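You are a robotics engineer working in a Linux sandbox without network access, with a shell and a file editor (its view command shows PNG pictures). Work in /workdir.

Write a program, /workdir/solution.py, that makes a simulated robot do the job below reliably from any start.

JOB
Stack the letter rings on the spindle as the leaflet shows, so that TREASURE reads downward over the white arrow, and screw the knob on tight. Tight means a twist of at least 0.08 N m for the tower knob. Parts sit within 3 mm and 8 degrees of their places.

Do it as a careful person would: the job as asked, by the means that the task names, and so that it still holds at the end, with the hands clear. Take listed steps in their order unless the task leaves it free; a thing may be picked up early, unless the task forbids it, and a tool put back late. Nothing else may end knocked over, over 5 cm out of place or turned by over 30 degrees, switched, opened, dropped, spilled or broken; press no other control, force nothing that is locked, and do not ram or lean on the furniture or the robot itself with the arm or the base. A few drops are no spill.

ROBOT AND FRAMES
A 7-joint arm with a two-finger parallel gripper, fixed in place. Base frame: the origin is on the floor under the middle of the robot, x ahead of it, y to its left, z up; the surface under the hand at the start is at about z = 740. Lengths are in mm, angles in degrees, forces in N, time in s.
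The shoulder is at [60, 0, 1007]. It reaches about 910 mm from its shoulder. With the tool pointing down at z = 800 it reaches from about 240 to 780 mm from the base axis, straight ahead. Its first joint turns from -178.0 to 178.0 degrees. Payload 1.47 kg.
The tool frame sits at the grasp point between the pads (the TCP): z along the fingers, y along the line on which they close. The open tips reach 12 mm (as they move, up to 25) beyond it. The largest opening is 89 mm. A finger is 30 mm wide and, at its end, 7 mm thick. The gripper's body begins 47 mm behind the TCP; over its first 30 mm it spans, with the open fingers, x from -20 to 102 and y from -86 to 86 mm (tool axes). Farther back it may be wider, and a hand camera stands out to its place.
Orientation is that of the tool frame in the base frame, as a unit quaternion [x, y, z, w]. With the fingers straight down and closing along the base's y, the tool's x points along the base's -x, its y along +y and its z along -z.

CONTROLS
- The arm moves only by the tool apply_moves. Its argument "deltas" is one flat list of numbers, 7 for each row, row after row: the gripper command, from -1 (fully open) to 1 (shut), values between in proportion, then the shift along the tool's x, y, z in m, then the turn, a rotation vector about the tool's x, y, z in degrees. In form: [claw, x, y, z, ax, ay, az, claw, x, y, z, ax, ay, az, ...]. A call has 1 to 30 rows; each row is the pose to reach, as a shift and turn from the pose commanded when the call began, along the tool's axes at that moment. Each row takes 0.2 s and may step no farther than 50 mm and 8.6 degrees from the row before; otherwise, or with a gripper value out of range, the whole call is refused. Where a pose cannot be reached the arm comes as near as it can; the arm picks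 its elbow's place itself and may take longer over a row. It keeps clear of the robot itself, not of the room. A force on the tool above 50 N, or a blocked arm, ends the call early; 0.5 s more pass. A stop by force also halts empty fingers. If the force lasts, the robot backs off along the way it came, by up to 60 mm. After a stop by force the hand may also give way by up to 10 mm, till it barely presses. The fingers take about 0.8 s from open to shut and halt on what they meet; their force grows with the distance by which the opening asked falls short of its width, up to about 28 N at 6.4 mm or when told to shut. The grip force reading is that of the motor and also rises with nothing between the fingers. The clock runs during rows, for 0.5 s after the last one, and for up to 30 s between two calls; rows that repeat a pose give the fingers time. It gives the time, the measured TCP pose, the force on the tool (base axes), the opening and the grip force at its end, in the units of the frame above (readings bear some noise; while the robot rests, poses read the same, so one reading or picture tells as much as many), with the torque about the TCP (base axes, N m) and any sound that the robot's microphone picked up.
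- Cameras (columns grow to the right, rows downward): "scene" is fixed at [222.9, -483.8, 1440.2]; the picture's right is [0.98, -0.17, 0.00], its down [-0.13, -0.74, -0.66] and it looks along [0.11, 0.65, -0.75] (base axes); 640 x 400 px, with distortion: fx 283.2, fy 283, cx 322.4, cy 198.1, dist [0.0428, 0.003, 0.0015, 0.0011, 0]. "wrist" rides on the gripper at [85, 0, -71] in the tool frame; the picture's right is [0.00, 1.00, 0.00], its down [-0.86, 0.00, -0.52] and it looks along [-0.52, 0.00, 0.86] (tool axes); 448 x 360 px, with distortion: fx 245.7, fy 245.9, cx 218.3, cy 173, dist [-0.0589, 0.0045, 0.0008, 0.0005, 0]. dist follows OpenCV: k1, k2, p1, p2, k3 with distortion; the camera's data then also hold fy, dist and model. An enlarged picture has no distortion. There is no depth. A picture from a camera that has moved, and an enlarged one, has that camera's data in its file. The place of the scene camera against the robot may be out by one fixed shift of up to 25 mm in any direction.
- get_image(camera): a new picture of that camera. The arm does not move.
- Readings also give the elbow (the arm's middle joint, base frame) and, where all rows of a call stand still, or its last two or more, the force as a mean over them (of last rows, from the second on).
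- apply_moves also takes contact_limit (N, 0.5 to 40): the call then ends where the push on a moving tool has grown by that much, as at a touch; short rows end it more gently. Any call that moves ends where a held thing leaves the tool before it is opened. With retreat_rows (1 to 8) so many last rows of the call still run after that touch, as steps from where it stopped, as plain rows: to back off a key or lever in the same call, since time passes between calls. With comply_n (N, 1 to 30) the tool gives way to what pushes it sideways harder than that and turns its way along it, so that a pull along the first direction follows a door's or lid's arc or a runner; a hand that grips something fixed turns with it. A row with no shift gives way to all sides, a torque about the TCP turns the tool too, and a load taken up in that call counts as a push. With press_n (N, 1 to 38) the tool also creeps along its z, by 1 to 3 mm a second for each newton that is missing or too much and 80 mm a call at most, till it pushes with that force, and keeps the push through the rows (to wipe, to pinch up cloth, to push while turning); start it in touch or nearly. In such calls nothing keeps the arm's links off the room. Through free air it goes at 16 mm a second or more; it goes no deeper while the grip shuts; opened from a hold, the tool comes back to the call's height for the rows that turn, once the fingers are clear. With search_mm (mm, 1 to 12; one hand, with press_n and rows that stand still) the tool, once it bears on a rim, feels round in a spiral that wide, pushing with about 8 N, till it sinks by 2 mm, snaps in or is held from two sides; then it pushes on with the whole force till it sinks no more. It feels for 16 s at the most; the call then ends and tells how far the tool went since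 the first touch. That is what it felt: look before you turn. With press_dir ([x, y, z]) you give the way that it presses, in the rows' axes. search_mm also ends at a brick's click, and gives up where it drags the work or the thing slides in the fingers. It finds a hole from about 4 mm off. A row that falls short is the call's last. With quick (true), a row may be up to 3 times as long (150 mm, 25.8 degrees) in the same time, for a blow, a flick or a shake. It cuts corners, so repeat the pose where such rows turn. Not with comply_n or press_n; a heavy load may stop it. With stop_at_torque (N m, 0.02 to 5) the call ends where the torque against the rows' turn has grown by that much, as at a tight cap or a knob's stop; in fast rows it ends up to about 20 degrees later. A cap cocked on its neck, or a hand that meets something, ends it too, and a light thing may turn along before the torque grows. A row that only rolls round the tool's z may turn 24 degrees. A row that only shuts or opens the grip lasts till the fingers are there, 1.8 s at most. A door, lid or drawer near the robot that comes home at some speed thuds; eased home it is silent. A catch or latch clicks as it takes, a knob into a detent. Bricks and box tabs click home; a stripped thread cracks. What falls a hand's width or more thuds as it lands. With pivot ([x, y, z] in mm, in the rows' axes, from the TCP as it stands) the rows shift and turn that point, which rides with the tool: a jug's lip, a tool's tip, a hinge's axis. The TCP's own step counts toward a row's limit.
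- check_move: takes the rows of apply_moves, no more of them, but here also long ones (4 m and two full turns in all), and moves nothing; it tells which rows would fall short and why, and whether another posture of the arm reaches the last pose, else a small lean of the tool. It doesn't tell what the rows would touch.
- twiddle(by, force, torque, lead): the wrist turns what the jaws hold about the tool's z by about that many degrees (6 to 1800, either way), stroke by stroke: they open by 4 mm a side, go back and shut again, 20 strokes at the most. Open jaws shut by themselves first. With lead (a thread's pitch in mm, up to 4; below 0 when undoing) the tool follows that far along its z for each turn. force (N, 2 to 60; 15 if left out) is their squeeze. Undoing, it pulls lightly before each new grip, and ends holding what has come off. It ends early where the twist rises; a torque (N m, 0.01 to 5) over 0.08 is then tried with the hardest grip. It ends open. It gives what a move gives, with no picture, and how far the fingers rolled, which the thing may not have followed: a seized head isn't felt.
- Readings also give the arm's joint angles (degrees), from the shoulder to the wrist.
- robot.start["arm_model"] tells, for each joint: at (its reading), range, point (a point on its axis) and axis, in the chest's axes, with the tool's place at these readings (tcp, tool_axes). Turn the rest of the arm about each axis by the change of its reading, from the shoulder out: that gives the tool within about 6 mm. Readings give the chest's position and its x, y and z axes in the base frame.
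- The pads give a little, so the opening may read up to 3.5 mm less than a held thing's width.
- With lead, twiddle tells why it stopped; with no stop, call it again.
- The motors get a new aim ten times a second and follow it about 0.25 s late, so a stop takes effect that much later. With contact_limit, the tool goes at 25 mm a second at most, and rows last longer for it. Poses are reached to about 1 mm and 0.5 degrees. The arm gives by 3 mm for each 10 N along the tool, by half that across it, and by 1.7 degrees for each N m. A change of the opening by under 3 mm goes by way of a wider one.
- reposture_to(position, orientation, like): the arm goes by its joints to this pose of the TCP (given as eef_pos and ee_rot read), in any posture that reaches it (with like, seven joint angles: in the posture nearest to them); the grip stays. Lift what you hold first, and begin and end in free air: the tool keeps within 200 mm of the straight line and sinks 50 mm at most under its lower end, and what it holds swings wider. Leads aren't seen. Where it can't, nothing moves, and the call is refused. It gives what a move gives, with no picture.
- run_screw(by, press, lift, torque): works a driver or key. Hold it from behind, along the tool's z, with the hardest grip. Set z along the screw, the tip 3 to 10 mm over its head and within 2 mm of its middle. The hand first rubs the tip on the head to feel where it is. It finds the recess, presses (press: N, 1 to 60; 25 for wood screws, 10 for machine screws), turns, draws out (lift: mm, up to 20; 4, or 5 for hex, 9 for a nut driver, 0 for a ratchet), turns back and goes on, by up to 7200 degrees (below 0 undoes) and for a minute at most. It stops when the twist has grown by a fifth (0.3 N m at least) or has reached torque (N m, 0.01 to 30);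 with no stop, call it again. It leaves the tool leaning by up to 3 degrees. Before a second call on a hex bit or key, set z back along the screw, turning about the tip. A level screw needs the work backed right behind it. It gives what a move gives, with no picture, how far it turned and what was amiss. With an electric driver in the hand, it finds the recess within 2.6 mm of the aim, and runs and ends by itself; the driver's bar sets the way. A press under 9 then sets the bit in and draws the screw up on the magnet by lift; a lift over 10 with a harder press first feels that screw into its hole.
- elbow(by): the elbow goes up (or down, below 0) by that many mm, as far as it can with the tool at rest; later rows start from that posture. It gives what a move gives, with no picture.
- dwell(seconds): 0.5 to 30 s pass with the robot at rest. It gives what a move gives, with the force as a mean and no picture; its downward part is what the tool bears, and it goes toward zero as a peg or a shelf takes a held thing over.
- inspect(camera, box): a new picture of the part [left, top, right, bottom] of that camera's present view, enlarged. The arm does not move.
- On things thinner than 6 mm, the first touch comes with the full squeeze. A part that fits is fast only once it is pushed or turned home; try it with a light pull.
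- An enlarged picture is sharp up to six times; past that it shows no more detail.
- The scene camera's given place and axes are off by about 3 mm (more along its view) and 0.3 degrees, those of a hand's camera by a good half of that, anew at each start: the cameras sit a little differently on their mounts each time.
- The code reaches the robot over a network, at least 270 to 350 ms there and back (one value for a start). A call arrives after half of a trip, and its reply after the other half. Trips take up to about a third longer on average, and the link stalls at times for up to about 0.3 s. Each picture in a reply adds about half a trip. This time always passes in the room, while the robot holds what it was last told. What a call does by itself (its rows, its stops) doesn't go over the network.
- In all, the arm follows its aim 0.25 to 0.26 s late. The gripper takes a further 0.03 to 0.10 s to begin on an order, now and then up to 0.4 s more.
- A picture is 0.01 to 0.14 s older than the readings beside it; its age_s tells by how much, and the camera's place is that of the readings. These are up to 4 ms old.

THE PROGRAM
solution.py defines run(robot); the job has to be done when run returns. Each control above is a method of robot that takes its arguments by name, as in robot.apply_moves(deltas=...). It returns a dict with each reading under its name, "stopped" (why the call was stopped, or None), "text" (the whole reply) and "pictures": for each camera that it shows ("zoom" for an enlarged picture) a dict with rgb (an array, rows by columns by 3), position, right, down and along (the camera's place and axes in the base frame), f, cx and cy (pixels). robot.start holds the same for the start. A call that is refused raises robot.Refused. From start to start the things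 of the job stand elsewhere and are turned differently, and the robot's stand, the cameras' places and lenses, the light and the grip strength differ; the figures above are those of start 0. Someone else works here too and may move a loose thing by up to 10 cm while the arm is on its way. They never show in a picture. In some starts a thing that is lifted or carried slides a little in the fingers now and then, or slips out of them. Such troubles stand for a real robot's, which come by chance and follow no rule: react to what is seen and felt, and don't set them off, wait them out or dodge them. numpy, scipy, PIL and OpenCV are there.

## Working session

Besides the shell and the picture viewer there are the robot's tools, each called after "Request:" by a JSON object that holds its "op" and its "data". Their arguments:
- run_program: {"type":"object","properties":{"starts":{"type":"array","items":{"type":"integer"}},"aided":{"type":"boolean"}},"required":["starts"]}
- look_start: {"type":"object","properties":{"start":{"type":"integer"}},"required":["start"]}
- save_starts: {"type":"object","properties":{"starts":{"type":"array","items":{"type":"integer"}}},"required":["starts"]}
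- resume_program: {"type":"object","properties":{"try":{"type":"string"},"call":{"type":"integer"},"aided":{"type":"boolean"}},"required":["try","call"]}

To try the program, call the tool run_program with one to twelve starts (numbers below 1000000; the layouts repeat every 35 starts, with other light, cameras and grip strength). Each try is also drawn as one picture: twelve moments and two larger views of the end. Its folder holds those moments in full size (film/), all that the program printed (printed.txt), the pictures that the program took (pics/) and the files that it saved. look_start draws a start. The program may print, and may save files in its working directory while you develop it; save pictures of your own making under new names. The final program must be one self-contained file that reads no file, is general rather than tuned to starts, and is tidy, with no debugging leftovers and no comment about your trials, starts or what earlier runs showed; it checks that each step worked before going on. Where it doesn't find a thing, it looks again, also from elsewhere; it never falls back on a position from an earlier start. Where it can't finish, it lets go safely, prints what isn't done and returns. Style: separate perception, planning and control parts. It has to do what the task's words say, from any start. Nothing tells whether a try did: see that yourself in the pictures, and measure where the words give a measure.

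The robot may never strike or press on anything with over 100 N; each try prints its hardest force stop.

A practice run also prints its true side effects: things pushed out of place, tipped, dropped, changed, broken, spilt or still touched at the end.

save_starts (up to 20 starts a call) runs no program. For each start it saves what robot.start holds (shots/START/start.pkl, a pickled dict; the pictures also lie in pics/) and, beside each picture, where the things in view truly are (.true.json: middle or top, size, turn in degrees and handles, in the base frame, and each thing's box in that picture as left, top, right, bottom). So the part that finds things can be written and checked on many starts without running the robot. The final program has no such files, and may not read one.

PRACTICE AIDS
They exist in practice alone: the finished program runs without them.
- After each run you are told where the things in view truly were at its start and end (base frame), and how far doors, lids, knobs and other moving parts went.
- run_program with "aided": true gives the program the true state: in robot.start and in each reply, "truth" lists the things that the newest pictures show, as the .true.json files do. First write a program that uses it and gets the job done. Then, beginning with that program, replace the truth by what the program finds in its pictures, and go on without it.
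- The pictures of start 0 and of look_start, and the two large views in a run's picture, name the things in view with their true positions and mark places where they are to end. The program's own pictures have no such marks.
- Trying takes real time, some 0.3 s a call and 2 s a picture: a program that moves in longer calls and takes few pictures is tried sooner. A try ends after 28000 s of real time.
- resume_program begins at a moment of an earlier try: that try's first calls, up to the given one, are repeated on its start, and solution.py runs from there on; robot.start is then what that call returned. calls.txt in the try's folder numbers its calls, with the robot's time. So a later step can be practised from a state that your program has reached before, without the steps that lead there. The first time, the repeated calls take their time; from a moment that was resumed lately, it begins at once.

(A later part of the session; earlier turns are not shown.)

View /workdir/runs/031_start100/film.png

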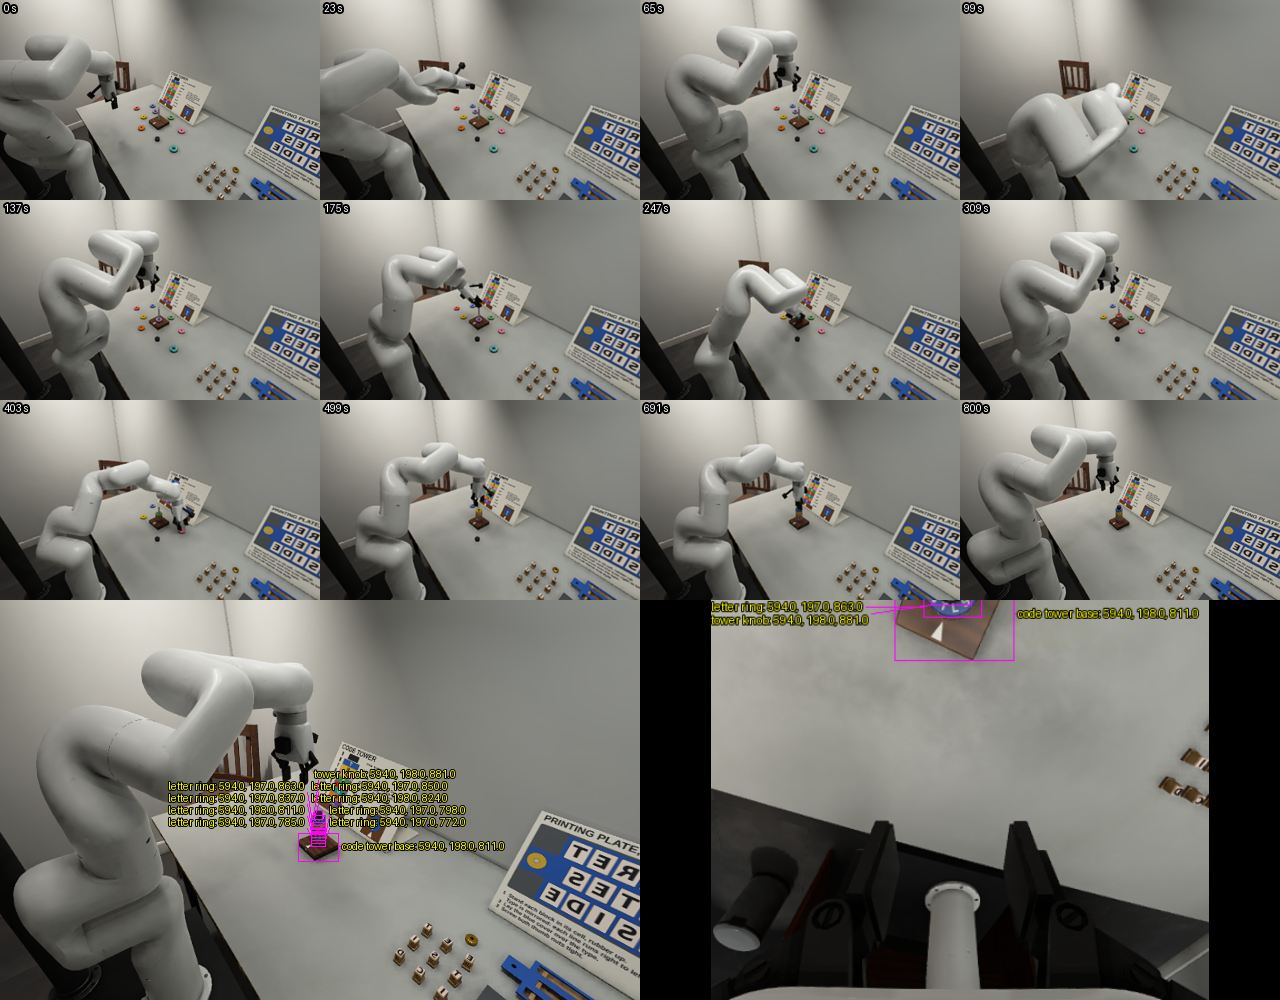

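```bash
cd /workdir && cat > dev/lastzoom.py <<'E'
import sys,glob,cv2,numpy as np
run=sys.argv[1]
ims=[]
for d in sorted(glob.glob(f'runs/{run}_start*')):
    fs=sorted(glob.glob(d+'/pics/*_zoom.png'))
    im=cv2.imread(fs[-1])
    h,w=im.shape[:2]
    im=cv2.resize(im,(int(w*400/h),400))
    c=np.zeros((400,300,3),np.uint8)
    w=im.shape[1]
    if w>300: im=im[:,(w-300)//2:(w-300)//2+300]
    c[:,:im.shape[1]]=im
    cv2.putText(c,d.split('start')[1]+' '+fs[-1].split('/')[-1][:3],(3,16),0,0.55,(0,0,255),2)
    ims.append(c)
while len(ims)%6: ims.append(np.zeros_like(ims[0]))
cv2.imwrite(f'dev/last_{run}.png',np.vstack([np.hstack(ims[i:i+6]) for i in range(0,len(ims),6)]))
E
python dev/lastzoom.py 031; cat src/5_job.py
```

```text
# =====================================================================================================================
# The job
# =====================================================================================================================

TRIES = 14
HEADING_TOLERANCE = 2.5
THREAD_START = SPINDLE_TOP + KNOB_HEIGHT / 2 - 2.0  # the height of the knob's middle as its thread takes
THREAD_TURN = 6 * 360.0  # about how far the knob turns from there till it is seated
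TIGHT = 0.15  # well over the 0.08 N m that counts as tight


@dataclass
class Load:
    """What the hand holds, and the stance in which it can be set down on the table."""

    name: str
    resting: Stance


class Job:
    def __init__(self, robot):
        self.robot = robot
        self.arm, self.eye = Arm(robot), Eye(robot)
        self.scene = Scene()
        self.planner = Planner(self.scene, Kinematics(robot.start))
        self.middle = None
        self.load = None
        self.last_grip = None
        self.last_seen = {}
        self.look_alikes = []
        self.tower_checked = False
        self.in_doubt = False
        self.screwed = 0.0

    def run(self):
        scene = self.scene
        try:
            self.persist("look over the table", self.survey)
            self.persist("calibrate the hand's camera", self.calibrate)
            for count in range(1, len(RINGS) + 1):
                self.persist(f"stack the {scene.order[count - 1]} ring", self.stack_rings, count)
            self.persist("screw the knob on", self.screw_knob_on)
        except Unfinished as trouble:
            missing = [*list(scene.order or RINGS)[scene.stacked:], KNOB]
            print(f"Not finished: could not {trouble}. Not in place: {', '.join(missing)}.")
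        else:
            print(f"Done: {WORD} stands over the arrow and the knob is tight.")
        self.withdraw()

    def persist(self, what, step, *arguments):
        """Repeat a step till it reports that its aim is reached."""
        for _ in range(TRIES):
            try:
                if step(*arguments):
                    return
            except (Setback, self.robot.Refused) as trouble:
                print(f"Setback while trying to {what}: {trouble}")
                self.recover()
        raise Unfinished(what)

    def recover(self):
        """Put down what the hand still holds, get it up and clear, and prefer another grip from now on.

        Putting back gets a second go, from wherever the first has left the arm."""
        if self.last_grip:
            self.planner.tried.append(self.last_grip)
        self.last_grip, self.tower_checked, self.in_doubt = None, False, True
        for action in (self.arm.rest, self.put_back, self.put_back, self.put_down_here, self.let_go, self.rise):
            try:
                action()
            except (Setback, self.robot.Refused) as trouble:
                print(f"Setback while clearing the hand: {trouble}")

    def withdraw(self):
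        try:
            self.travel(rest_stance(self.arm.stance.point))
        except (Setback, self.robot.Refused) as trouble:
            print(f"The hand stays where it is: {trouble}")

    # ---- Getting about -----------------------------------------------------------------------------------------------

    def rise(self):
        stance = self.arm.stance
        if stance.point[2] < TRAVEL_Z - 3:
            self.arm.move(stance.at_height(TRAVEL_Z), step=25)

    def untwist(self):
        """Take the hand up to a rest stance and give the arm its plain posture, if need be by way of other stances."""
        arm, rest = self.arm, rest_stance(self.arm.stance.point)
        self.rise()
        for sweep, swivel in ((0, 0), (25, 60), (-25, -60), (25, -60), (-25, 60)):
            way = self.planner.route(arm.stance, rest_stance(rest.point, sweep, swivel))
            if way is None or not self.planner.joints_allow(arm.joints, way):
                way = arm.stance.way_to(arm.stance.at_height(SURVEY_Z))
            stopped = arm.follow(way)
            if stopped and arm.stance.point[2] < TRAVEL_Z + 50:
                raise Setback(stopped)
            if arm.reposture(rest, rest_posture(rest)):
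                return
        raise Setback("the arm finds no way to its plain posture")

    def open_way(self, plan):
        """The way that plan(start) gives, if the joints allow it; else None. Untwists the arm where that helps."""
        arm, rest = self.arm, rest_stance(self.arm.stance.point)
        for start, joints in ((arm.stance, arm.joints), (rest, rest_posture(rest))):
            way = plan(start)
            if way is not None and self.planner.joints_allow(joints, way):
                if start is rest:
                    self.untwist()
                return plan(arm.stance)
        return None

    def visit(self, goal):
        """Go to a stance, or to above it if it is a low one. False if there is no way."""
        load = self.load and self.load.name
        if not load or self.scene.on_spindle(Pose(self.arm.stance.point)):
            self.rise()
        way = self.open_way(lambda start: self.planner.route(start, goal, load))
        if way is not None:
            self.arm.move_along(way)
        return way is not None

    def travel(self, goal):
        if not self.visit(goal):
            raise Setback("there is no free way for the hand")

    def hover_over(self, point, z=TRAVEL_Z):
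        """Bring the camera over this point. False if there is no way."""
        return any(self.visit(stance.at_height(z)) for stance in self.planner.views_of(point, self.arm.swivel)[:6])

    # ---- Looking -----------------------------------------------------------------------------------------------------

    def survey(self):
        scene_view = View(self.robot.get_image(camera="scene")["pictures"]["scene"])
        middle = middle_of_work(scene_view)
        self.middle = self.arm.stance.point if middle is None else middle
        self.find(LEAFLET, BASE, *RINGS, KNOB)
        return True

    def find(self, *names):
        """Look from one stance after another for those of the named things whose places aren't known."""
        def missing():
            return [name for name in names if not self.scene.has(name)]

        if not missing():
            return
        self.arm.width = WIDE_OPEN
        if missing()[0] in self.last_seen and self.hover_over(self.last_seen[missing()[0]].p, TRAVEL_Z + 90):
            self.look_for(missing())
        for stance in self.planner.survey_views(self.middle):
            if missing() and self.visit(stance):
                self.look_for(missing())
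        if missing():
            self.look_alikes.clear()
            raise Setback("not found: " + ", ".join(missing()))

    def look_for(self, names):
        """Enter into the scene those of the named things that show from where the hand is."""
        scene, view = self.scene, self.eye.view()
        if LEAFLET in names:
            scene.leaflet, scene.order = read_leaflet(view) or (None, [])
        places = likely_places(view, [name for name in names if name != LEAFLET])
        for score, name, point in sorted(((score, name, point) for name in places for score, point in places[name]),
                                         key=lambda place: -place[0]):
            taken = any(level_distance(point, pose.p) < 20 for pose in scene.loose.values())
            if scene.has(name) or score < 0.66 or taken or scene.hides(view.camera.p, point):
                continue
            if name == BASE:
                guess = Pose.level([*point[:2], TABLE_Z + BASE_HEIGHT], self.last_seen.get(BASE, Pose(point)).heading)
                scene.base, _ = read_base(self.eye.close_up(view, guess.p, 110), guess, scene.stacked, reach=24)
            else:
                self.read_loose(view, name, Pose([*point[:2], TABLE_Z + size_of(name)[1] / 2]), reach=16)
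        for name in names:
            if name != BASE and name in self.last_seen and not scene.has(name):
                self.look_for_fallen(view, name)

    def look_for_fallen(self, view, name):
        """Take a closer look at those patches of this thing's colour that are nearest to where it was lost."""
        lost_at = self.last_seen[name].p
        points = [point for point in patches_of(view, name) if not self.scene.hides(view.camera.p, point)
                  and level_distance(point, lost_at) < 450
                  and not any(other == name and level_distance(point, p) < 20 for other, p in self.look_alikes)]
        for point in sorted(points, key=lambda point: level_distance(point, lost_at))[:2]:
            if self.examine(name, point):
                return
            self.look_alikes.append((name, point))

    def note(self, name, pose):
        """Enter a ring or the knob into the scene, or strike it out if it has no pose."""
        self.scene.loose.pop(name, None)
        if pose is not None:
            self.scene.loose[name] = self.last_seen[name] = pose
        return pose

    def read_loose(self, view, name, guess, reach=10, freedom=LYING, spin=180):
        """Measure a ring or the knob that lies face up near the guess."""
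        close = self.eye.close_up(view, guess.p, RING_RADIUS + reach + 4)
        return self.note(name, read_knob(close, guess, reach) if name == KNOB
                         else read_ring(close, name, guess, freedom, reach, spin))

    def examine(self, name, point):
        """Look from above and from the sides at how a thing lies near this point. False if it isn't there."""
        self.note(name, None)
        self.arm.width = WIDE_OPEN
        if not self.hover_over(point):
            return False
        view = self.eye.view()
        point = min([p for p in patches_of(view, name) if level_distance(p, point) < 40] or [point],
                    key=lambda p: level_distance(p, point))
        views = [self.eye.close_up(view, point, 50)]
        for stance in self.planner.views_round(point):
            if self.visit(stance):
                views.append(self.eye.close_up(self.eye.view(), point, 50))
        pose = read_fallen(views, name, point, self.last_seen[name].R[:, 2]) if len(views) > 1 else None
        if self.note(name, pose) is not None and self.scene.lies_well(name) and not self.scene.on_spindle(pose):
            guess = Pose([*pose.p[:2], TABLE_Z + size_of(name)[1] / 2])
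            self.note(name, read_knob(views[0], guess) if name == KNOB else read_ring(views[0], name, guess))
        return self.scene.has(name)

    def make_sure_of(self, name):
        """From one side alone, a thing that leans or lies on its side can look as if it lay well."""
        pose = self.scene.loose[name]
        if not self.scene.on_spindle(pose) and not self.examine(name, pose.p):
            raise Setback(f"the {name} is not where it was")
        self.in_doubt = False

    def calibrate(self):
        """Find how the camera really sits on the hand, by looking at one ring from several sides."""
        self.find(*RINGS)
        name = min(RINGS, key=lambda n: abs(level_distance(self.scene.loose[n].p, SHOULDER) - 480)
                   - 100 * len(self.planner.calibration_views(self.scene.loose[n].p)))
        ring, sightings = self.scene.loose[name], []
        for stance in self.planner.calibration_views(ring.p):
            if self.visit(stance):
                close = self.eye.close_up(self.eye.view(), ring.p, 38)
                sightings.append((close, read_ring(close, name, ring, spin=9)))
        sightings = [(close, pose) for close, pose in sightings if pose is not None]
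        result = calibrate_mount(name, sightings) if len(sightings) >= 4 else None
        if result is None:
            self.note(name, None)
            raise Setback(f"the views of the {name} ring don't agree")
        self.eye.mount = result[0]
        self.note(name, result[1])
        return True

    def measure_base(self):
        """Look straight down on the base, to know where its spindle stands and where its arrow points.

        The rings may hide the arrow; that does no harm while the base has kept its heading."""
        scene = self.scene
        self.find(BASE)
        for stance in self.planner.views_of(scene.base.p, self.arm.swivel)[:8]:
            if not self.visit(stance):
                continue
            view, known = self.eye.view(), scene.base
            scene.base, arrow = read_base(self.eye.close_up(view, known.p, 90), known, scene.stacked + 1, reach=16)
            if scene.base is None:
                break
            turned = BASE not in self.last_seen or abs(wrap(scene.base.heading - self.last_seen[BASE].heading)) > 30
            if level_distance(scene.base.p, stance.point) < 12 and (arrow or not turned):
                self.last_seen[BASE] = scene.base
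                return view
        raise Setback("the base doesn't show clearly")

    def check_tower(self):
        """Measure the base, and see what lies uppermost on the spindle and, if it is a ring, whether it is seated."""
        if self.tower_checked:
            return
        scene, view = self.scene, self.measure_base()
        self.tower_checked = True
        if self.screwed:
            return
        if not scene.has(KNOB) and self.read_loose(view, KNOB, Pose(scene.base([0, 0, THREAD_START])), reach=4):
            return
        for name in scene.order[max(scene.stacked - 1, 0):scene.stacked + 1][::-1]:
            elsewhere = scene.has(name) and not scene.on_spindle(scene.loose[name])
            ring = None if elsewhere else self.ring_on_spindle(view, name)
            if ring is not None:
                level = scene.order.index(name)
                seated = scene.is_seated(name, ring, HEADING_TOLERANCE + (level < scene.stacked))
                scene.stacked = level + seated
                self.note(name, None if seated else ring)
                return

    def ring_on_spindle(self, view, name):
        """This ring's pose if it lies on its seat or hangs above it; else None."""
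        seat, top = self.scene.seat(name), self.scene.base([0, 0, SPINDLE_TOP + RING_HEIGHT])
        close = self.eye.close_up(view, top, 32)
        for z in np.arange(seat.p[2], top[2], 12.0):
            ring = read_ring(close, name, Pose([*seat.p[:2], z]), LOOSE, reach=6)
            if ring is not None and self.scene.on_spindle(ring):
                return Pose.level([*ring.p[:2], seat.p[2]], ring.heading) if ring.p[2] < seat.p[2] + 3 else ring
        return None

    # ---- Taking and setting down -------------------------------------------------------------------------------------

    def choose(self, name, moves):
        """The first of these (grip, release) pairs that has a free way which the arm's joints allow."""
        self.rise()
        if self.arm.twisted:
            self.untwist()
        for grip, release in moves:
            if self.open_way(lambda start: self.planner.whole_way(start, name, grip, release)):
                self.last_grip = grip
                return grip, release
        self.note(name, None)
        raise Setback("no grip is in reach")

    def take(self, name, grip):
        """Come down on a thing, watching it on the way, and grip it. False if it isn't as planned any more."""
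        arm, scene, planned = self.arm, self.scene, self.scene.loose[name]
        threaded, watched = scene.on_spindle(planned), scene.lies_well(name)
        arm.width = open_width(name)
        self.travel(grip)
        for height in (0.7,) if threaded else (32.0, 0.0):
            stance = grip.at_height(grip.point[2] + height)
            arm.rest()
            if watched:
                thing = self.read_loose(self.eye.view(), name, planned, freedom=LOOSE if threaded else LYING, spin=30)
                if thing is None:
                    raise Setback(f"the {name} is not where it was")
                twist = 0.0 if name == KNOB else wrap(thing.heading - planned.heading)
                if level_distance(thing.p, planned.p) > (4 if name == KNOB else 6) or abs(twist) > 5:
                    return False
                if name != KNOB:
                    stance = Stance.facing([*thing.p[:2], stance.point[2]], grip.heading + twist, grip.lean)
                    arm.move(stance.at_height(arm.stance.point[2]))
            if arm.feel_to(stance, 5) and arm.stance.point[2] > stance.point[2] + 2.5:
                scene.loose.clear()
                raise Setback("the hand touched something on its way down")
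        self.note(name, None)
        self.load = Load(name, stance)
        arm.grip(0.0)
        if not self.holds():
            raise Setback(f"the fingers closed to {arm.opening:.0f} mm")
        if threaded:
            self.load.resting = replace(stance, point=scene.vacated[-1])
        return True

    def holds(self):
        width = 2 * size_of(self.load.name)[0]
        return width - 5 < self.arm.opening < width + 2

    def let_go(self):
        if self.load:
            self.last_seen[self.load.name] = Pose(self.arm.stance.point)
            self.arm.grip(open_width(self.load.name))
            self.load = None

    def set_down(self, stance):
        self.travel(stance)
        self.arm.rest()
        self.arm.feel_to(stance, 5)
        self.let_go()

    def hangs_free(self):
        """Whether the hand holds something that neither the table nor the spindle would keep in place."""
        point = self.arm.stance.point
        if not self.load or not self.holds():
            return False
        if self.load.name == KNOB and self.screwed:
            return False
        if self.load.name != KNOB and self.scene.on_spindle(Pose(point)):
            return point[2] > self.scene.base.p[2] + SPINDLE_TOP
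        return point[2] > self.load.resting.point[2] + 3

    def put_back(self):
        if self.hangs_free():
            self.open_way(lambda start: self.planner.way_down(start, self.load.resting, self.load.name))
            self.set_down(self.load.resting)

    def put_down_here(self):
        if self.hangs_free():
            self.arm.feel_to(self.arm.stance.at_height(self.load.resting.point[2]), 4)

    def shift(self, name, moves):
        """Take a thing by the best of these moves. If that leads to the spindle, give it back; else finish it."""
        thing = self.scene.loose[name]
        grip, release = self.choose(name, moves)
        if not self.take(name, grip):
            return None
        if self.scene.on_spindle(Pose(release.point)):
            return grip, release
        self.load.resting = release
        self.set_down(release)
        self.last_seen[name] = release.tool * grip.tool.inverse() * thing
        self.examine(name, self.last_seen[name].p)
        return None

    def carry_to_spindle(self, release):
        """Bring what is held over the spindle, checking on the way that the tower stands where it stood."""
        scene = self.scene
        self.travel(self.planner.base_view(release))
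        view = self.eye.view()
        if scene.stacked:
            top = scene.order[scene.stacked - 1]
            expected = scene.seat(top)
            seen = read_ring(self.eye.close_up(view, expected.p, 36), top, expected, reach=6, spin=9)
        else:
            expected = scene.base
            seen, _ = read_base(self.eye.close_up(view, expected.p, 90), expected, 0)
        if seen is None or level_distance(seen.p, expected.p) > 2.5 or abs(wrap(seen.heading - expected.heading)) > 5:
            raise Setback("the tower is not as it was")
        self.travel(release)
        self.arm.rest()

    # ---- Rings -------------------------------------------------------------------------------------------------------

    def stack_rings(self, count):
        """One move toward a stack of this many rings. True once they are seen to be seated."""
        scene = self.scene
        self.check_tower()
        if scene.stacked < count:
            self.find(*scene.order[scene.stacked:], KNOB)
            self.move_ring(scene.order[scene.stacked])
            self.check_tower()
        return scene.stacked >= count

    def move_ring(self, name):
        """Take a ring to its seat, or first to where it lies face up and handy."""
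        scene = self.scene
        if self.in_doubt:
            self.make_sure_of(name)
        ring, seat = scene.loose[name], scene.seat(name)
        move = self.shift(name, self.planner.ring_moves(name) if scene.lies_well(name)
                          else self.planner.righting_moves(name))
        if move is None:
            return
        grip, release = move
        self.tower_checked = False
        if not scene.on_spindle(ring):
            scene.vacated.append(ring.p)
        if scene.on_spindle(ring) and ring.p[2] < seat.p[2] + 3:
            self.turn_on_spindle(name, release)
        else:
            short = wrap(seat.heading - ring.heading - release.heading + grip.heading)
            self.carry_to_spindle(release)
            self.thread_on(name, seat.moved(0, -short * UP))
        self.let_go()

    def stance_to_seat(self, name, seat):
        """The stance that puts the ring on this seat, as the camera sees it lie in the fingers."""
        arm, stance = self.arm, self.arm.stance
        guess = Pose(stance.point)
        ring = read_ring(self.eye.close_up(self.eye.view(), guess.p, 38), name, guess, LOOSE, reach=12)
        if ring is None:
            raise Setback("the ring doesn't show in the hand")
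        exact = Stance.of(seat * ring.inverse() * arm.tool, arm.swivel)
        lean = exact.lean if abs(exact.lean - stance.lean) > 2 else stance.lean
        lean = np.clip(lean, *DEEP_LEANS) if self.scene.is_deep(name) else lean
        if abs(lean - exact.lean) > 3 or abs(lean - stance.lean) > 12:
            raise Setback("the ring has tilted in the fingers")
        return Stance.facing(seat.p, exact.heading, lean).holding_at(arm.tool.inverse()(ring.p), name)[0]

    def thread_on(self, name, seat):
        """Lower the held ring over the spindle to this seat."""
        arm = self.arm
        for _ in range(3):
            goal = self.stance_to_seat(name, seat)
            on_base = goal.point[2] - seat.p[2] + self.scene.base.p[2] + RING_HEIGHT / 2
            arm.move(goal.at_height(on_base + SPINDLE_TOP + 10))
            if self.find_shaft(goal, on_base + SHAFT_TOP) and self.lower_ring(goal, seat):
                return
            self.rise()
            arm.rest()
        raise Setback("the ring doesn't go over the spindle")

    def find_shaft(self, goal, shoulder):
        """Get the ring's close bore past the thread and over the shaft's shoulder, feeling round for it if need be."""
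        arm, bears = self.arm, False
        if arm.feel_to(goal.at_height(shoulder + 5), 5):
            return False
        for _ in range(4):
            before = arm.stance.point[2]
            arm.press_down(4, **({"search_mm": 3} if bears else {}))
            if arm.stance.point[2] < shoulder - 3:
                return True
            bears = arm.stance.point[2] > before - 0.7
        return False

    def lower_ring(self, goal, seat):
        """Lower the ring along the shaft, with the fingertips above the ring below. True if it has come down."""
        arm = self.arm
        fingertips = goal.tool(hand_points(2 * RING_RADIUS))[:, 2].min()
        lowest = goal.point[2] + max(0.0, seat.p[2] - RING_HEIGHT / 2 + 0.8 - fingertips)
        for _ in range(4):
            if arm.stance.point[2] < lowest + 1.5:
                break
            arm.feel_to(arm.stance.at_height(lowest), 9)
        return arm.stance.point[2] < lowest + 5

    def turn_on_spindle(self, name, release):
        """Turn the held ring round the spindle, just clear of the ring below, and seat it."""
        arm, taken = self.arm, self.arm.stance
        goal = Stance.facing([*taken.point[:2], release.point[2] + 0.7], release.heading, release.lean)
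        arm.move(taken.at_height(taken.point[2] + 2.5), step=5)
        arm.move(goal.at_height(taken.point[2] + 2.5), angle_step=4)
        self.lower_ring(goal, self.scene.seat(name))

    # ---- Knob --------------------------------------------------------------------------------------------------------

    def screw_knob_on(self):
        """One move of the knob: to where it stands upright and handy, onto the thread, or home. True once it is tight."""
        if not self.stack_rings(len(RINGS)):
            return False
        if not self.screwed:
            self.move_knob()
            return False
        self.grip_started_knob()
        self.run_down()
        self.tighten()
        self.let_go()
        return True

    def move_knob(self):
        scene = self.scene
        self.find(KNOB)
        self.make_sure_of(KNOB)
        move = self.shift(KNOB, self.planner.knob_moves() if scene.lies_well(KNOB) else self.planner.righting_moves(KNOB))
        if move is not None:
            self.tower_checked = False
            self.carry_to_spindle(move[1])
            self.start_thread()
            self.let_go()

    def knob_in_hand(self):
        """How far the held knob seems to lie from the middle of the fingers."""
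        stance = self.arm.stance
        sides = stance.heading + np.r_[-50:51:4, 130:231:4]
        knob = read_knob(self.eye.close_up(self.eye.view(), stance.point, 30), Pose(stance.point), 8, sides)
        return np.inf if knob is None else level_distance(knob.p, stance.point)

    def start_thread(self):
        """Set the held knob on the spindle's end, give it a first stroke, and try it with a light pull."""
        arm, seat = self.arm, Stance(self.scene.base([0, 0, THREAD_START]), STROKE_SWIVEL)
        self.travel(seat)
        arm.rest()
        if self.knob_in_hand() > 3.5:
            raise Setback("the knob has moved in the fingers")
        arm.move(seat.at_height(seat.point[2] + 9))
        unloaded = arm.wrench(3)[0]
        if not arm.feel_to(seat.at_height(seat.point[2] - 5), 3):
            raise Setback("the knob doesn't meet the spindle")
        arm.press_down(4)
        if arm.stance.point[2] > seat.point[2] + 0.5:
            arm.press_down(4, search_mm=5)
        angle, stopped = arm.roll(2 * STROKE_SWIVEL, 12, THREAD_LEAD, stop_at_torque=0.12)
        if stopped:
            arm.roll(-angle, 12, THREAD_LEAD)
            raise Setback(f"the knob doesn't turn freely: {stopped}")
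        if not self.resists_pull(unloaded):
            raise Setback("the knob's thread hasn't taken")
        self.screwed = angle

    def resists_pull(self, unloaded):
        """Whether the held knob resists a light pull; unloaded is the force that reads in free air."""
        arm, start = self.arm, self.arm.stance
        for rise in np.arange(1.0, 8.0):
            arm.move(start.at_height(start.point[2] + rise))
            if arm.wrench(2)[0] < unloaded - 2:
                arm.move(start.at_height(start.point[2] + rise - 1))
                return True
        return False

    def grip_started_knob(self):
        arm = self.arm
        grip = Stance(self.scene.base([0, 0, THREAD_START - self.screwed / 360 * THREAD_LEAD]), STROKE_SWIVEL)
        arm.width = open_width(KNOB)
        if not self.open_way(lambda start: self.planner.stroke_way(start, grip)):
            raise Setback("the wrist can't turn freely over the spindle")
        self.travel(grip)
        arm.rest()
        if arm.feel_to(grip, 5):
            raise Setback("the hand touched something on its way down")
        self.load = Load(KNOB, grip)
        self.close_on_knob()

    def close_on_knob(self):
        self.arm.grip(0.0)
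        if not self.holds():
            self.screwed = 0.0
            raise Setback("the knob is not on the spindle")

    def grip_anew(self):
        self.arm.grip(42.0)
        self.arm.roll(self.arm.swivel - STROKE_SWIVEL, 22)
        self.close_on_knob()

    def run_down(self):
        """Screw the knob down stroke by stroke till the torque rises; slowly near the end, not to jerk the base round."""
        arm = self.arm
        while self.screwed < THREAD_TURN + 720:
            far = THREAD_TURN - 100 - self.screwed
            most, step, torque = (far, 18, 0.1) if far > 10 else (80, 3, 0.06)
            angle, stopped = arm.roll(min(most, arm.swivel + STROKE_SWIVEL), step, THREAD_LEAD, stop_at_torque=torque)
            self.screwed += angle
            if stopped and "torque" not in stopped:
                raise Setback(stopped)
            if stopped and self.screwed > THREAD_TURN - 720:
                return
            if stopped and self.torque_after(5) > 0.06:
                raise Setback("the knob jams before it is down")
            if arm.swivel < 20 - STROKE_SWIVEL:
                self.grip_anew()
        self.screwed = THREAD_TURN
        raise Setback("the knob turns without getting tight")

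    def torque_after(self, angle):
        """Turn the knob a little farther, and tell the torque with which it resists."""
        self.arm.roll(angle, 1.5)
        return self.arm.wrench(4)[1]

    def tighten(self):
        """Turn in small steps till the torque is reached, pressing down so that the loose base doesn't turn along."""
        arm = self.arm
        if arm.swivel < 80 - STROKE_SWIVEL:
            self.grip_anew()
        arm.move(arm.stance.at_height(arm.stance.point[2] - 2.5))
        if not any(self.torque_after(1.5) >= TIGHT for _ in range(40)):
            raise Setback("the knob doesn't get tight")


def run(robot):
    Job(robot).run()
```

View /workdir/dev/last_031.png

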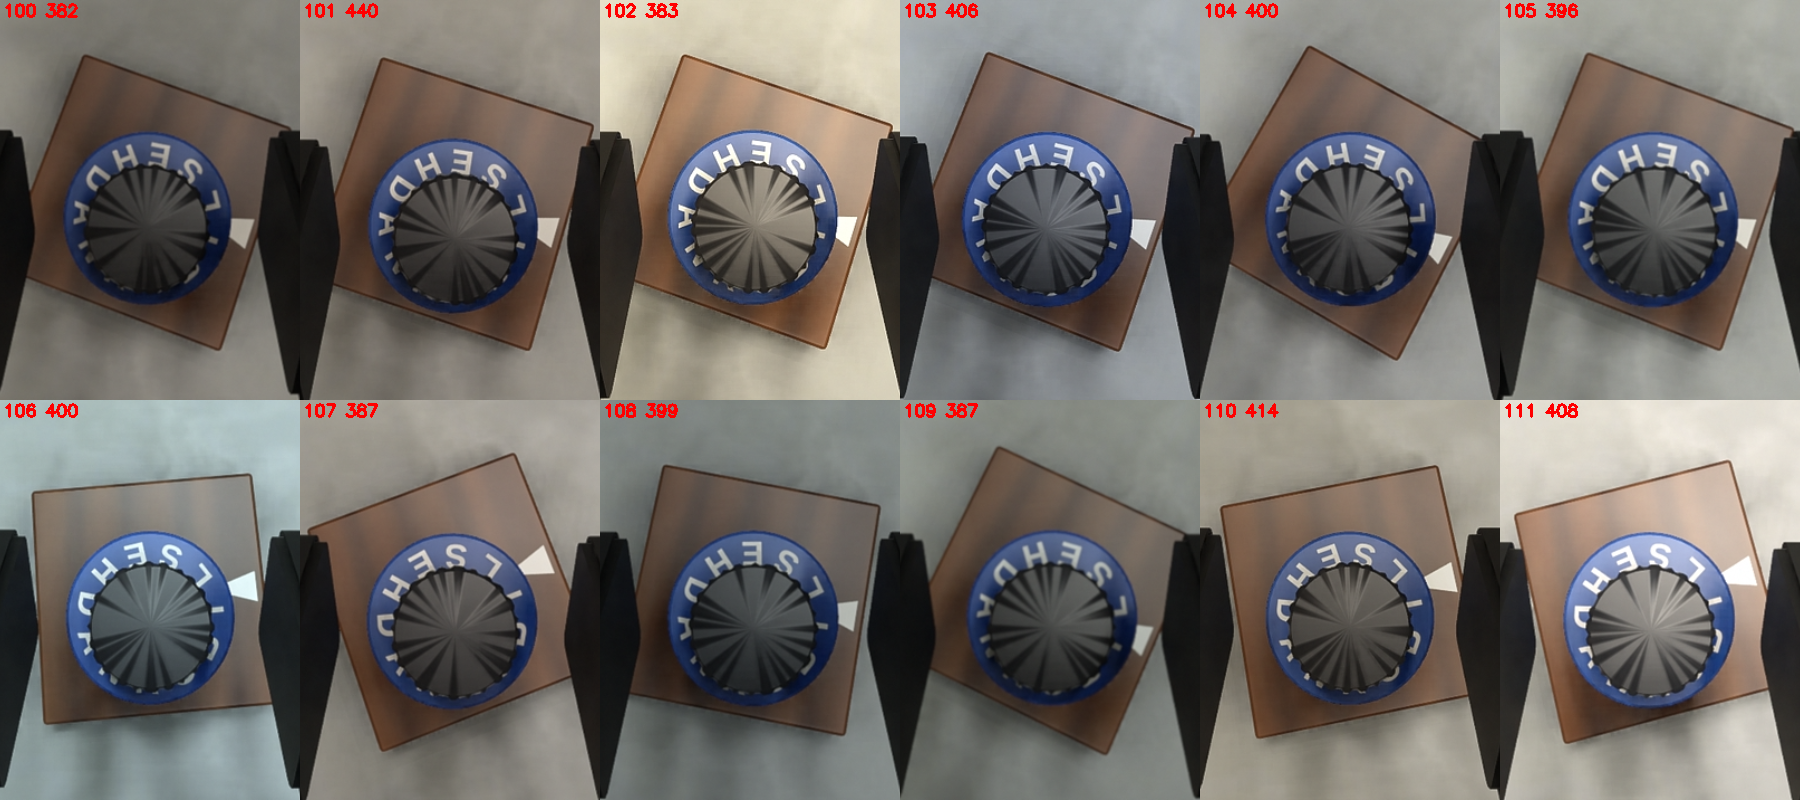

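```bash
cd /workdir && cp solution.py dev/final_031.py && cat src/1_things.py src/4_control.py; cat exp.sh; for d in runs/031_start*; do echo $d $(tail -1 $d/calls.txt); done
```

```text
"""Stack the letter rings of the code tower as its leaflet shows and screw the knob on tight.

Lengths are in mm, angles in degrees, forces in N and torques in N m. Poses are in the robot's base frame.
The parts of this file: the things of the job, geometry, perception, planning, control, and the job itself.
"""
import functools
import itertools
from dataclasses import dataclass, field, replace

import cv2
import numpy as np
from scipy.ndimage import binary_dilation, binary_erosion, binary_fill_holes, gaussian_filter1d, maximum_filter
from scipy.optimize import least_squares, linear_sum_assignment, minimize
from scipy.spatial.transform import Rotation

# =====================================================================================================================
# The things of the job
# =====================================================================================================================

WORD = "TREASURE"
KNOB, BASE, LEAFLET = "knob", "base", "leaflet"
TABLE_Z = 740.0

# A ring's frame lies at its middle, with x toward the first of its letters.
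# Each ring: its colour, its letters (counter-clockwise from above), and whether they are light (1) or dark (-1).
RINGS = {
    "purple": ((135, 80, 185), "EUWGDHRAMNV", 1),
    "orange": ((250, 140, 60), "RKFHUVMGYDW", -1),
    "teal": ((60, 165, 160), "UAFHBTRVSGY", 1),
    "red": ((210, 65, 60), "SHANFLTYPMC", 1),
    "green": ((85, 160, 70), "AUJKNECWVGR", 1),
    "pink": ((255, 165, 205), "EBYHSMNJKFP", -1),
    "yellow": ((245, 210, 60), "RKPAEFVNMUD", -1),
    "blue": ((65, 105, 200), "TLSEHDANKCB", 1),
}
RING_RADIUS, RING_HEIGHT = 24.0, 13.0
RING_FLATS = np.arange(15.0, 360.0, 30.0)  # headings, in the ring's frame, at which the jaws lie flat on its rim
LETTER_RADIUS, LETTER_PITCH = 17.65, 360.0 / 11

# The strokes of the printed letters, as x y pairs in tenths of a millimetre (y runs down the letter).
FONT = {
    "A": "-24 31 0 -40 25 30; -14 10 14 10",
    "B": "-21 28 -21 -29 10 -29 21 -19 14 -3 26 15 13 29 -21 28; -20 -2 3 -2",
    "C": "24 -19 11 -30 -8 -29 -23 -13 -22 14 -6 28 11 29 25 17",
    "D": "-21 29 -21 -30 6 -29 23 -15 24 9 14 24 -19 32",
    "E": "22 -29 -18 -29 -18 29 24 28; -18 0 18 0",
    "F": "20 -29 -16 -30 -15 28; -15 3 19 3",
    "G": "22 -20 8 -30 -10 -29 -25 -15 -26 8 -19 22 3 32 25 20 26 4 9 3",
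    "H": "-21 -33 -21 29; 22 -33 22 29; -21 -1 22 -2",
    "J": "0 -29 14 -32 14 19 1 31 -12 25 -17 19",
    "K": "-21 -30 -21 29; 22 -31 -19 7; -3 -4 25 31",
    "L": "-15 -34 -15 28 22 28",
    "M": "-27 27 -27 -28 -20 -27 0 26 23 -32 28 -28 28 27",
    "N": "-22 27 -22 -28 -19 -32 16 26 23 27 22 -29",
    "P": "-18 28 -18 -30 10 -30 23 -19 22 -5 12 3 -17 5",
    "R": "-21 32 -21 -29 11 -29 23 -20 23 -8 11 3 -21 2; 7 3 25 31",
    "S": "20 -22 8 -31 -8 -31 -19 -19 -16 -7 21 4 24 18 11 29 -7 29 -20 20",
    "T": "-22 -28 24 -29; 1 -28 2 33",
    "U": "-22 -33 -21 17 -8 29 7 29 22 17 22 -33",
    "V": "-23 -32 1 36 25 -33",
    "W": "-37 -32 -19 39 1 -37 21 39 39 -33",
    "Y": "-23 -35 1 5 24 -35; 1 2 1 29",
}

# The knob's frame lies at its middle.
KNOB_RADIUS, KNOB_HEIGHT, KNOB_BEVEL = 15.0, 18.0, 0.8
THREAD_LEAD = 1.25

# The base's frame lies at the foot of the spindle, with x toward the arrow. Heights are above that.
BASE_HALF, BASE_HEIGHT = 53.0, 25.0
BASE_RGB = (135, 85, 60)
SPINDLE_RADIUS, SHAFT_TOP, SPINDLE_TOP = 6.0, 103.0, 117.0

# The leaflet's frame lies at the middle of its lower edge, with x to its back.
# Places on it are given as (to the right, up from the table).
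LEAFLET_HALF, LEAFLET_HEIGHT, LEAFLET_SLOPE = 210.0, 270.0, 0.51
LEAFLET_BARS = [(-106.0, 50.0 + 22.0 * i) for i in range(len(WORD))]


def size_of(name):
    """The radius and the height of a ring or of the knob."""
    return (KNOB_RADIUS, KNOB_HEIGHT) if name == KNOB else (RING_RADIUS, RING_HEIGHT)


def half_height(name, tilt):
    """How far a ring or the knob reaches above and below its middle at this tilt."""
    radius, height = size_of(name)
    return radius * abs(np.sin(np.radians(tilt))) + height / 2 * abs(np.cos(np.radians(tilt)))


# =====================================================================================================================
# Geometry
# =====================================================================================================================

UP = np.array([0.0, 0.0, 1.0])


def wrap(angle, period=360.0):
    return (angle + period / 2) % period - period / 2


def toward(heading):
    """Level unit vectors for these headings."""
    angle = np.radians(heading)
    return np.stack([np.cos(angle), np.sin(angle), np.zeros_like(angle)], axis=-1)


def heading_of(vector):
    return float(np.degrees(np.arctan2(vector[1], vector[0])))


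def turn(rotation_vector):
    return Rotation.from_rotvec(np.array(rotation_vector, float), degrees=True).as_matrix()


def level_distance(a, b):
    return float(np.hypot(a[0] - b[0], a[1] - b[1]))


class Pose:
    """A frame: its origin p and its axes R. Calling it maps points out of that frame."""

    def __init__(self, p, R=None):
        self.p = np.array(p, float)
        self.R = np.eye(3) if R is None else np.array(R, float)

    @classmethod
    def level(cls, p, heading=0.0):
        return cls(p, turn(heading * UP))

    def __call__(self, points):
        return np.asarray(points, float) @ self.R.T + self.p

    def __mul__(self, other):
        return Pose(self(other.p), self.R @ other.R)

    def inverse(self):
        return Pose(-self.p @ self.R, self.R.T)

    def moved(self, shift, rotation_vector=(0, 0, 0)):
        """This frame, shifted and turned about its own origin along the outer axes."""
        return Pose(self.p + shift, turn(rotation_vector) @ self.R)

    def step_to(self, other):
        """The shift and the rotation vector that lead to the other frame, along this frame's axes."""
        step = self.inverse() * other
        return step.p, Rotation.from_matrix(step.R).as_rotvec(degrees=True)

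    @property
    def heading(self):
        return heading_of(self.R[:, 0])

    @property
    def tilt(self):
        return float(np.degrees(np.arccos(np.clip(self.R[2, 2], -1, 1))))


# =====================================================================================================================
# Control
# =====================================================================================================================

class Setback(Exception):
    """A step didn't work, and is to be tried again after a new look."""


class Unfinished(Exception):
    """The job can't be completed."""


class Arm:
    """Moves the hand through stances, and keeps its latest readings."""

    ROWS_A_CALL = 22

    def __init__(self, robot):
        self.robot = robot
        self.reading = robot.start
        self.aim = self.tool
        self.swivel = Stance.of(self.aim, -self.reading["joint angles"][-1]).swivel
        self.width = WIDE_OPEN

    @property
    def tool(self):
        return Pose(self.reading["eef_pos"], Rotation.from_quat(self.reading["ee_rot"]).as_matrix())

    @property
    def stance(self):
        return Stance.of(self.aim, self.swivel)

    @property
    def opening(self):
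        return self.reading["opening"]

    @property
    def joints(self):
        return np.array(self.reading["joint angles"])

    def rows(self, steps):
        claw = 1 - 2 * self.width / WIDE_OPEN
        return [float(value) for shift, angles in steps for value in (claw, *np.divide(shift, 1000), *angles)]

    def apply(self, steps, **options):
        """One call of rows. Tells why it was stopped, if it was."""
        self.reading = self.robot.apply_moves(deltas=self.rows(steps), **options)
        return "the arm leant on something" if "leant on" in self.reading["text"] else self.reading["stopped"]

    def send(self, steps, end, **options):
        """Rows that lead to the stance end; a small miss is made good. Tells why they were stopped, if they were."""
        stopped = self.apply(steps, **options)
        if not stopped and self.miss(end) > 6:
            self.rest()
            if 6 < self.miss(end) < 16:
                stopped = self.apply([self.aim.step_to(end.tool)] * 3, **options)
            if not stopped and self.miss(end) > 6:
                stopped = "the arm fell short of its aim"
        self.aim = self.tool if stopped else end.tool
        self.swivel = Stance.of(self.aim, (self.swivel + end.swivel) / 2 if stopped else end.swivel).swivel
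        return stopped

    def miss(self, stance):
        """How far the hand is from this stance, with a degree counted as 2 mm."""
        shift, angles = self.tool.step_to(stance.tool)
        return max(np.linalg.norm(shift), 2 * np.linalg.norm(angles))

    def rest(self):
        """Let the arm settle, and go on from where it really is."""
        self.reading = self.robot.dwell(seconds=0.5)
        self.aim = self.tool

    def follow(self, stances, rest=2, **options):
        for first in range(0, len(stances), self.ROWS_A_CALL):
            part = stances[first:first + self.ROWS_A_CALL]
            part += part[-1:] * (rest if part[-1] is stances[-1] else 1)
            stopped = self.send([self.aim.step_to(s.tool) for s in part], part[-1], **options)
            if stopped:
                return stopped
        return None

    def move_along(self, way):
        """Move through free air."""
        stopped = self.follow(way)
        if stopped:
            raise Setback(stopped)

    def move(self, goal, **steps):
        self.move_along(self.stance.way_to(goal, **steps))

    def feel_to(self, stance, force):
        """Move slowly till the stance is reached or something pushes back. Tells whether something did."""
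        stopped = self.follow(self.stance.way_to(stance, step=8), rest=1, contact_limit=force)
        if stopped and "force" not in stopped:
            raise Setback(stopped)
        return bool(stopped)

    def press_down(self, force, **options):
        """Creep straight down for a few seconds, pushing no harder than this."""
        down = [float(value) for value in -UP @ self.aim.R]
        self.apply([(np.zeros(3), np.zeros(3))] * 5, press_n=force, press_dir=down, **options)
        self.aim = self.tool

    def grip(self, width):
        self.width = width
        self.follow([self.stance])

    def roll(self, angle, step, lead=0.0, **options):
        """Turn the upright hand clockwise, following a thread. Tells how far it turned and why it was stopped."""
        start = self.stance
        angles = np.linspace(0, angle, int(np.ceil(abs(angle) / step)) + 1)
        end = Stance(start.point - UP * lead * angle / 360, start.swivel - angle)
        stopped = self.send([([0, 0, lead * a / 360], [0, 0, a]) for a in angles], end, **options)
        return start.swivel - self.swivel, stopped

    def wrench(self, readings):
        """The mean upward force on the tool and the mean torque about the vertical, at rest."""
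        values = []
        for _ in range(readings):
            self.reading = self.robot.dwell(seconds=0.5)
            values.append((self.reading["contact_force"][2], self.reading["moment"][2]))
        return np.mean(values, axis=0)

    @property
    def twisted(self):
        """Whether the elbow or the forearm has wandered far round, as they do over many moves."""
        return abs(self.joints[2]) > 60 or abs(self.joints[4]) > 100

    def reposture(self, stance, joints):
        """Go to a stance by the joints, in about this posture; the hand may swing out. False if there is no way."""
        tool = stance.tool
        try:
            self.robot.reposture_to(position=tool.p.tolist(), orientation=Rotation.from_matrix(tool.R).as_quat().tolist(),
                                    like=joints.tolist())
        except self.robot.Refused:
            return False
        self.swivel = stance.swivel
        self.rest()
        return True


class Eye:
    """The hand's camera."""

    def __init__(self, robot):
        self.robot = robot
        self.mount = NO_CORRECTION

    def view(self):
        return View(self.robot.get_image(camera="wrist")["pictures"]["wrist"], self.mount)

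    def close_up(self, view, point, radius):
        """An enlarged picture of what lies round this point of the present view."""
        reply = self.robot.inspect(camera="wrist", box=view.box_round(point, radius))
        return View(reply["pictures"]["zoom"], self.mount, view)


#!/bin/bash
cd /workdir; cat src/[1-5]_*.py src/9_debug.py dev/exp.py > solution.py; python -c "compile(open('solution.py').read(),'s','exec')"
runs/031_start100 415 799.6 s apply_moves
runs/031_start101 533 1020.6 s apply_moves
runs/031_start102 449 814.5 s apply_moves
runs/031_start103 498 895.3 s apply_moves
runs/031_start104 436 805.5 s apply_moves
runs/031_start105 487 888.5 s apply_moves
runs/031_start106 451 835.9 s apply_moves
runs/031_start107 447 841.2 s apply_moves
runs/031_start108 497 890.2 s apply_moves
runs/031_start109 478 869.4 s apply_moves
runs/031_start110 478 894.0 s apply_moves
runs/031_start111 458 858.5 s apply_moves
```

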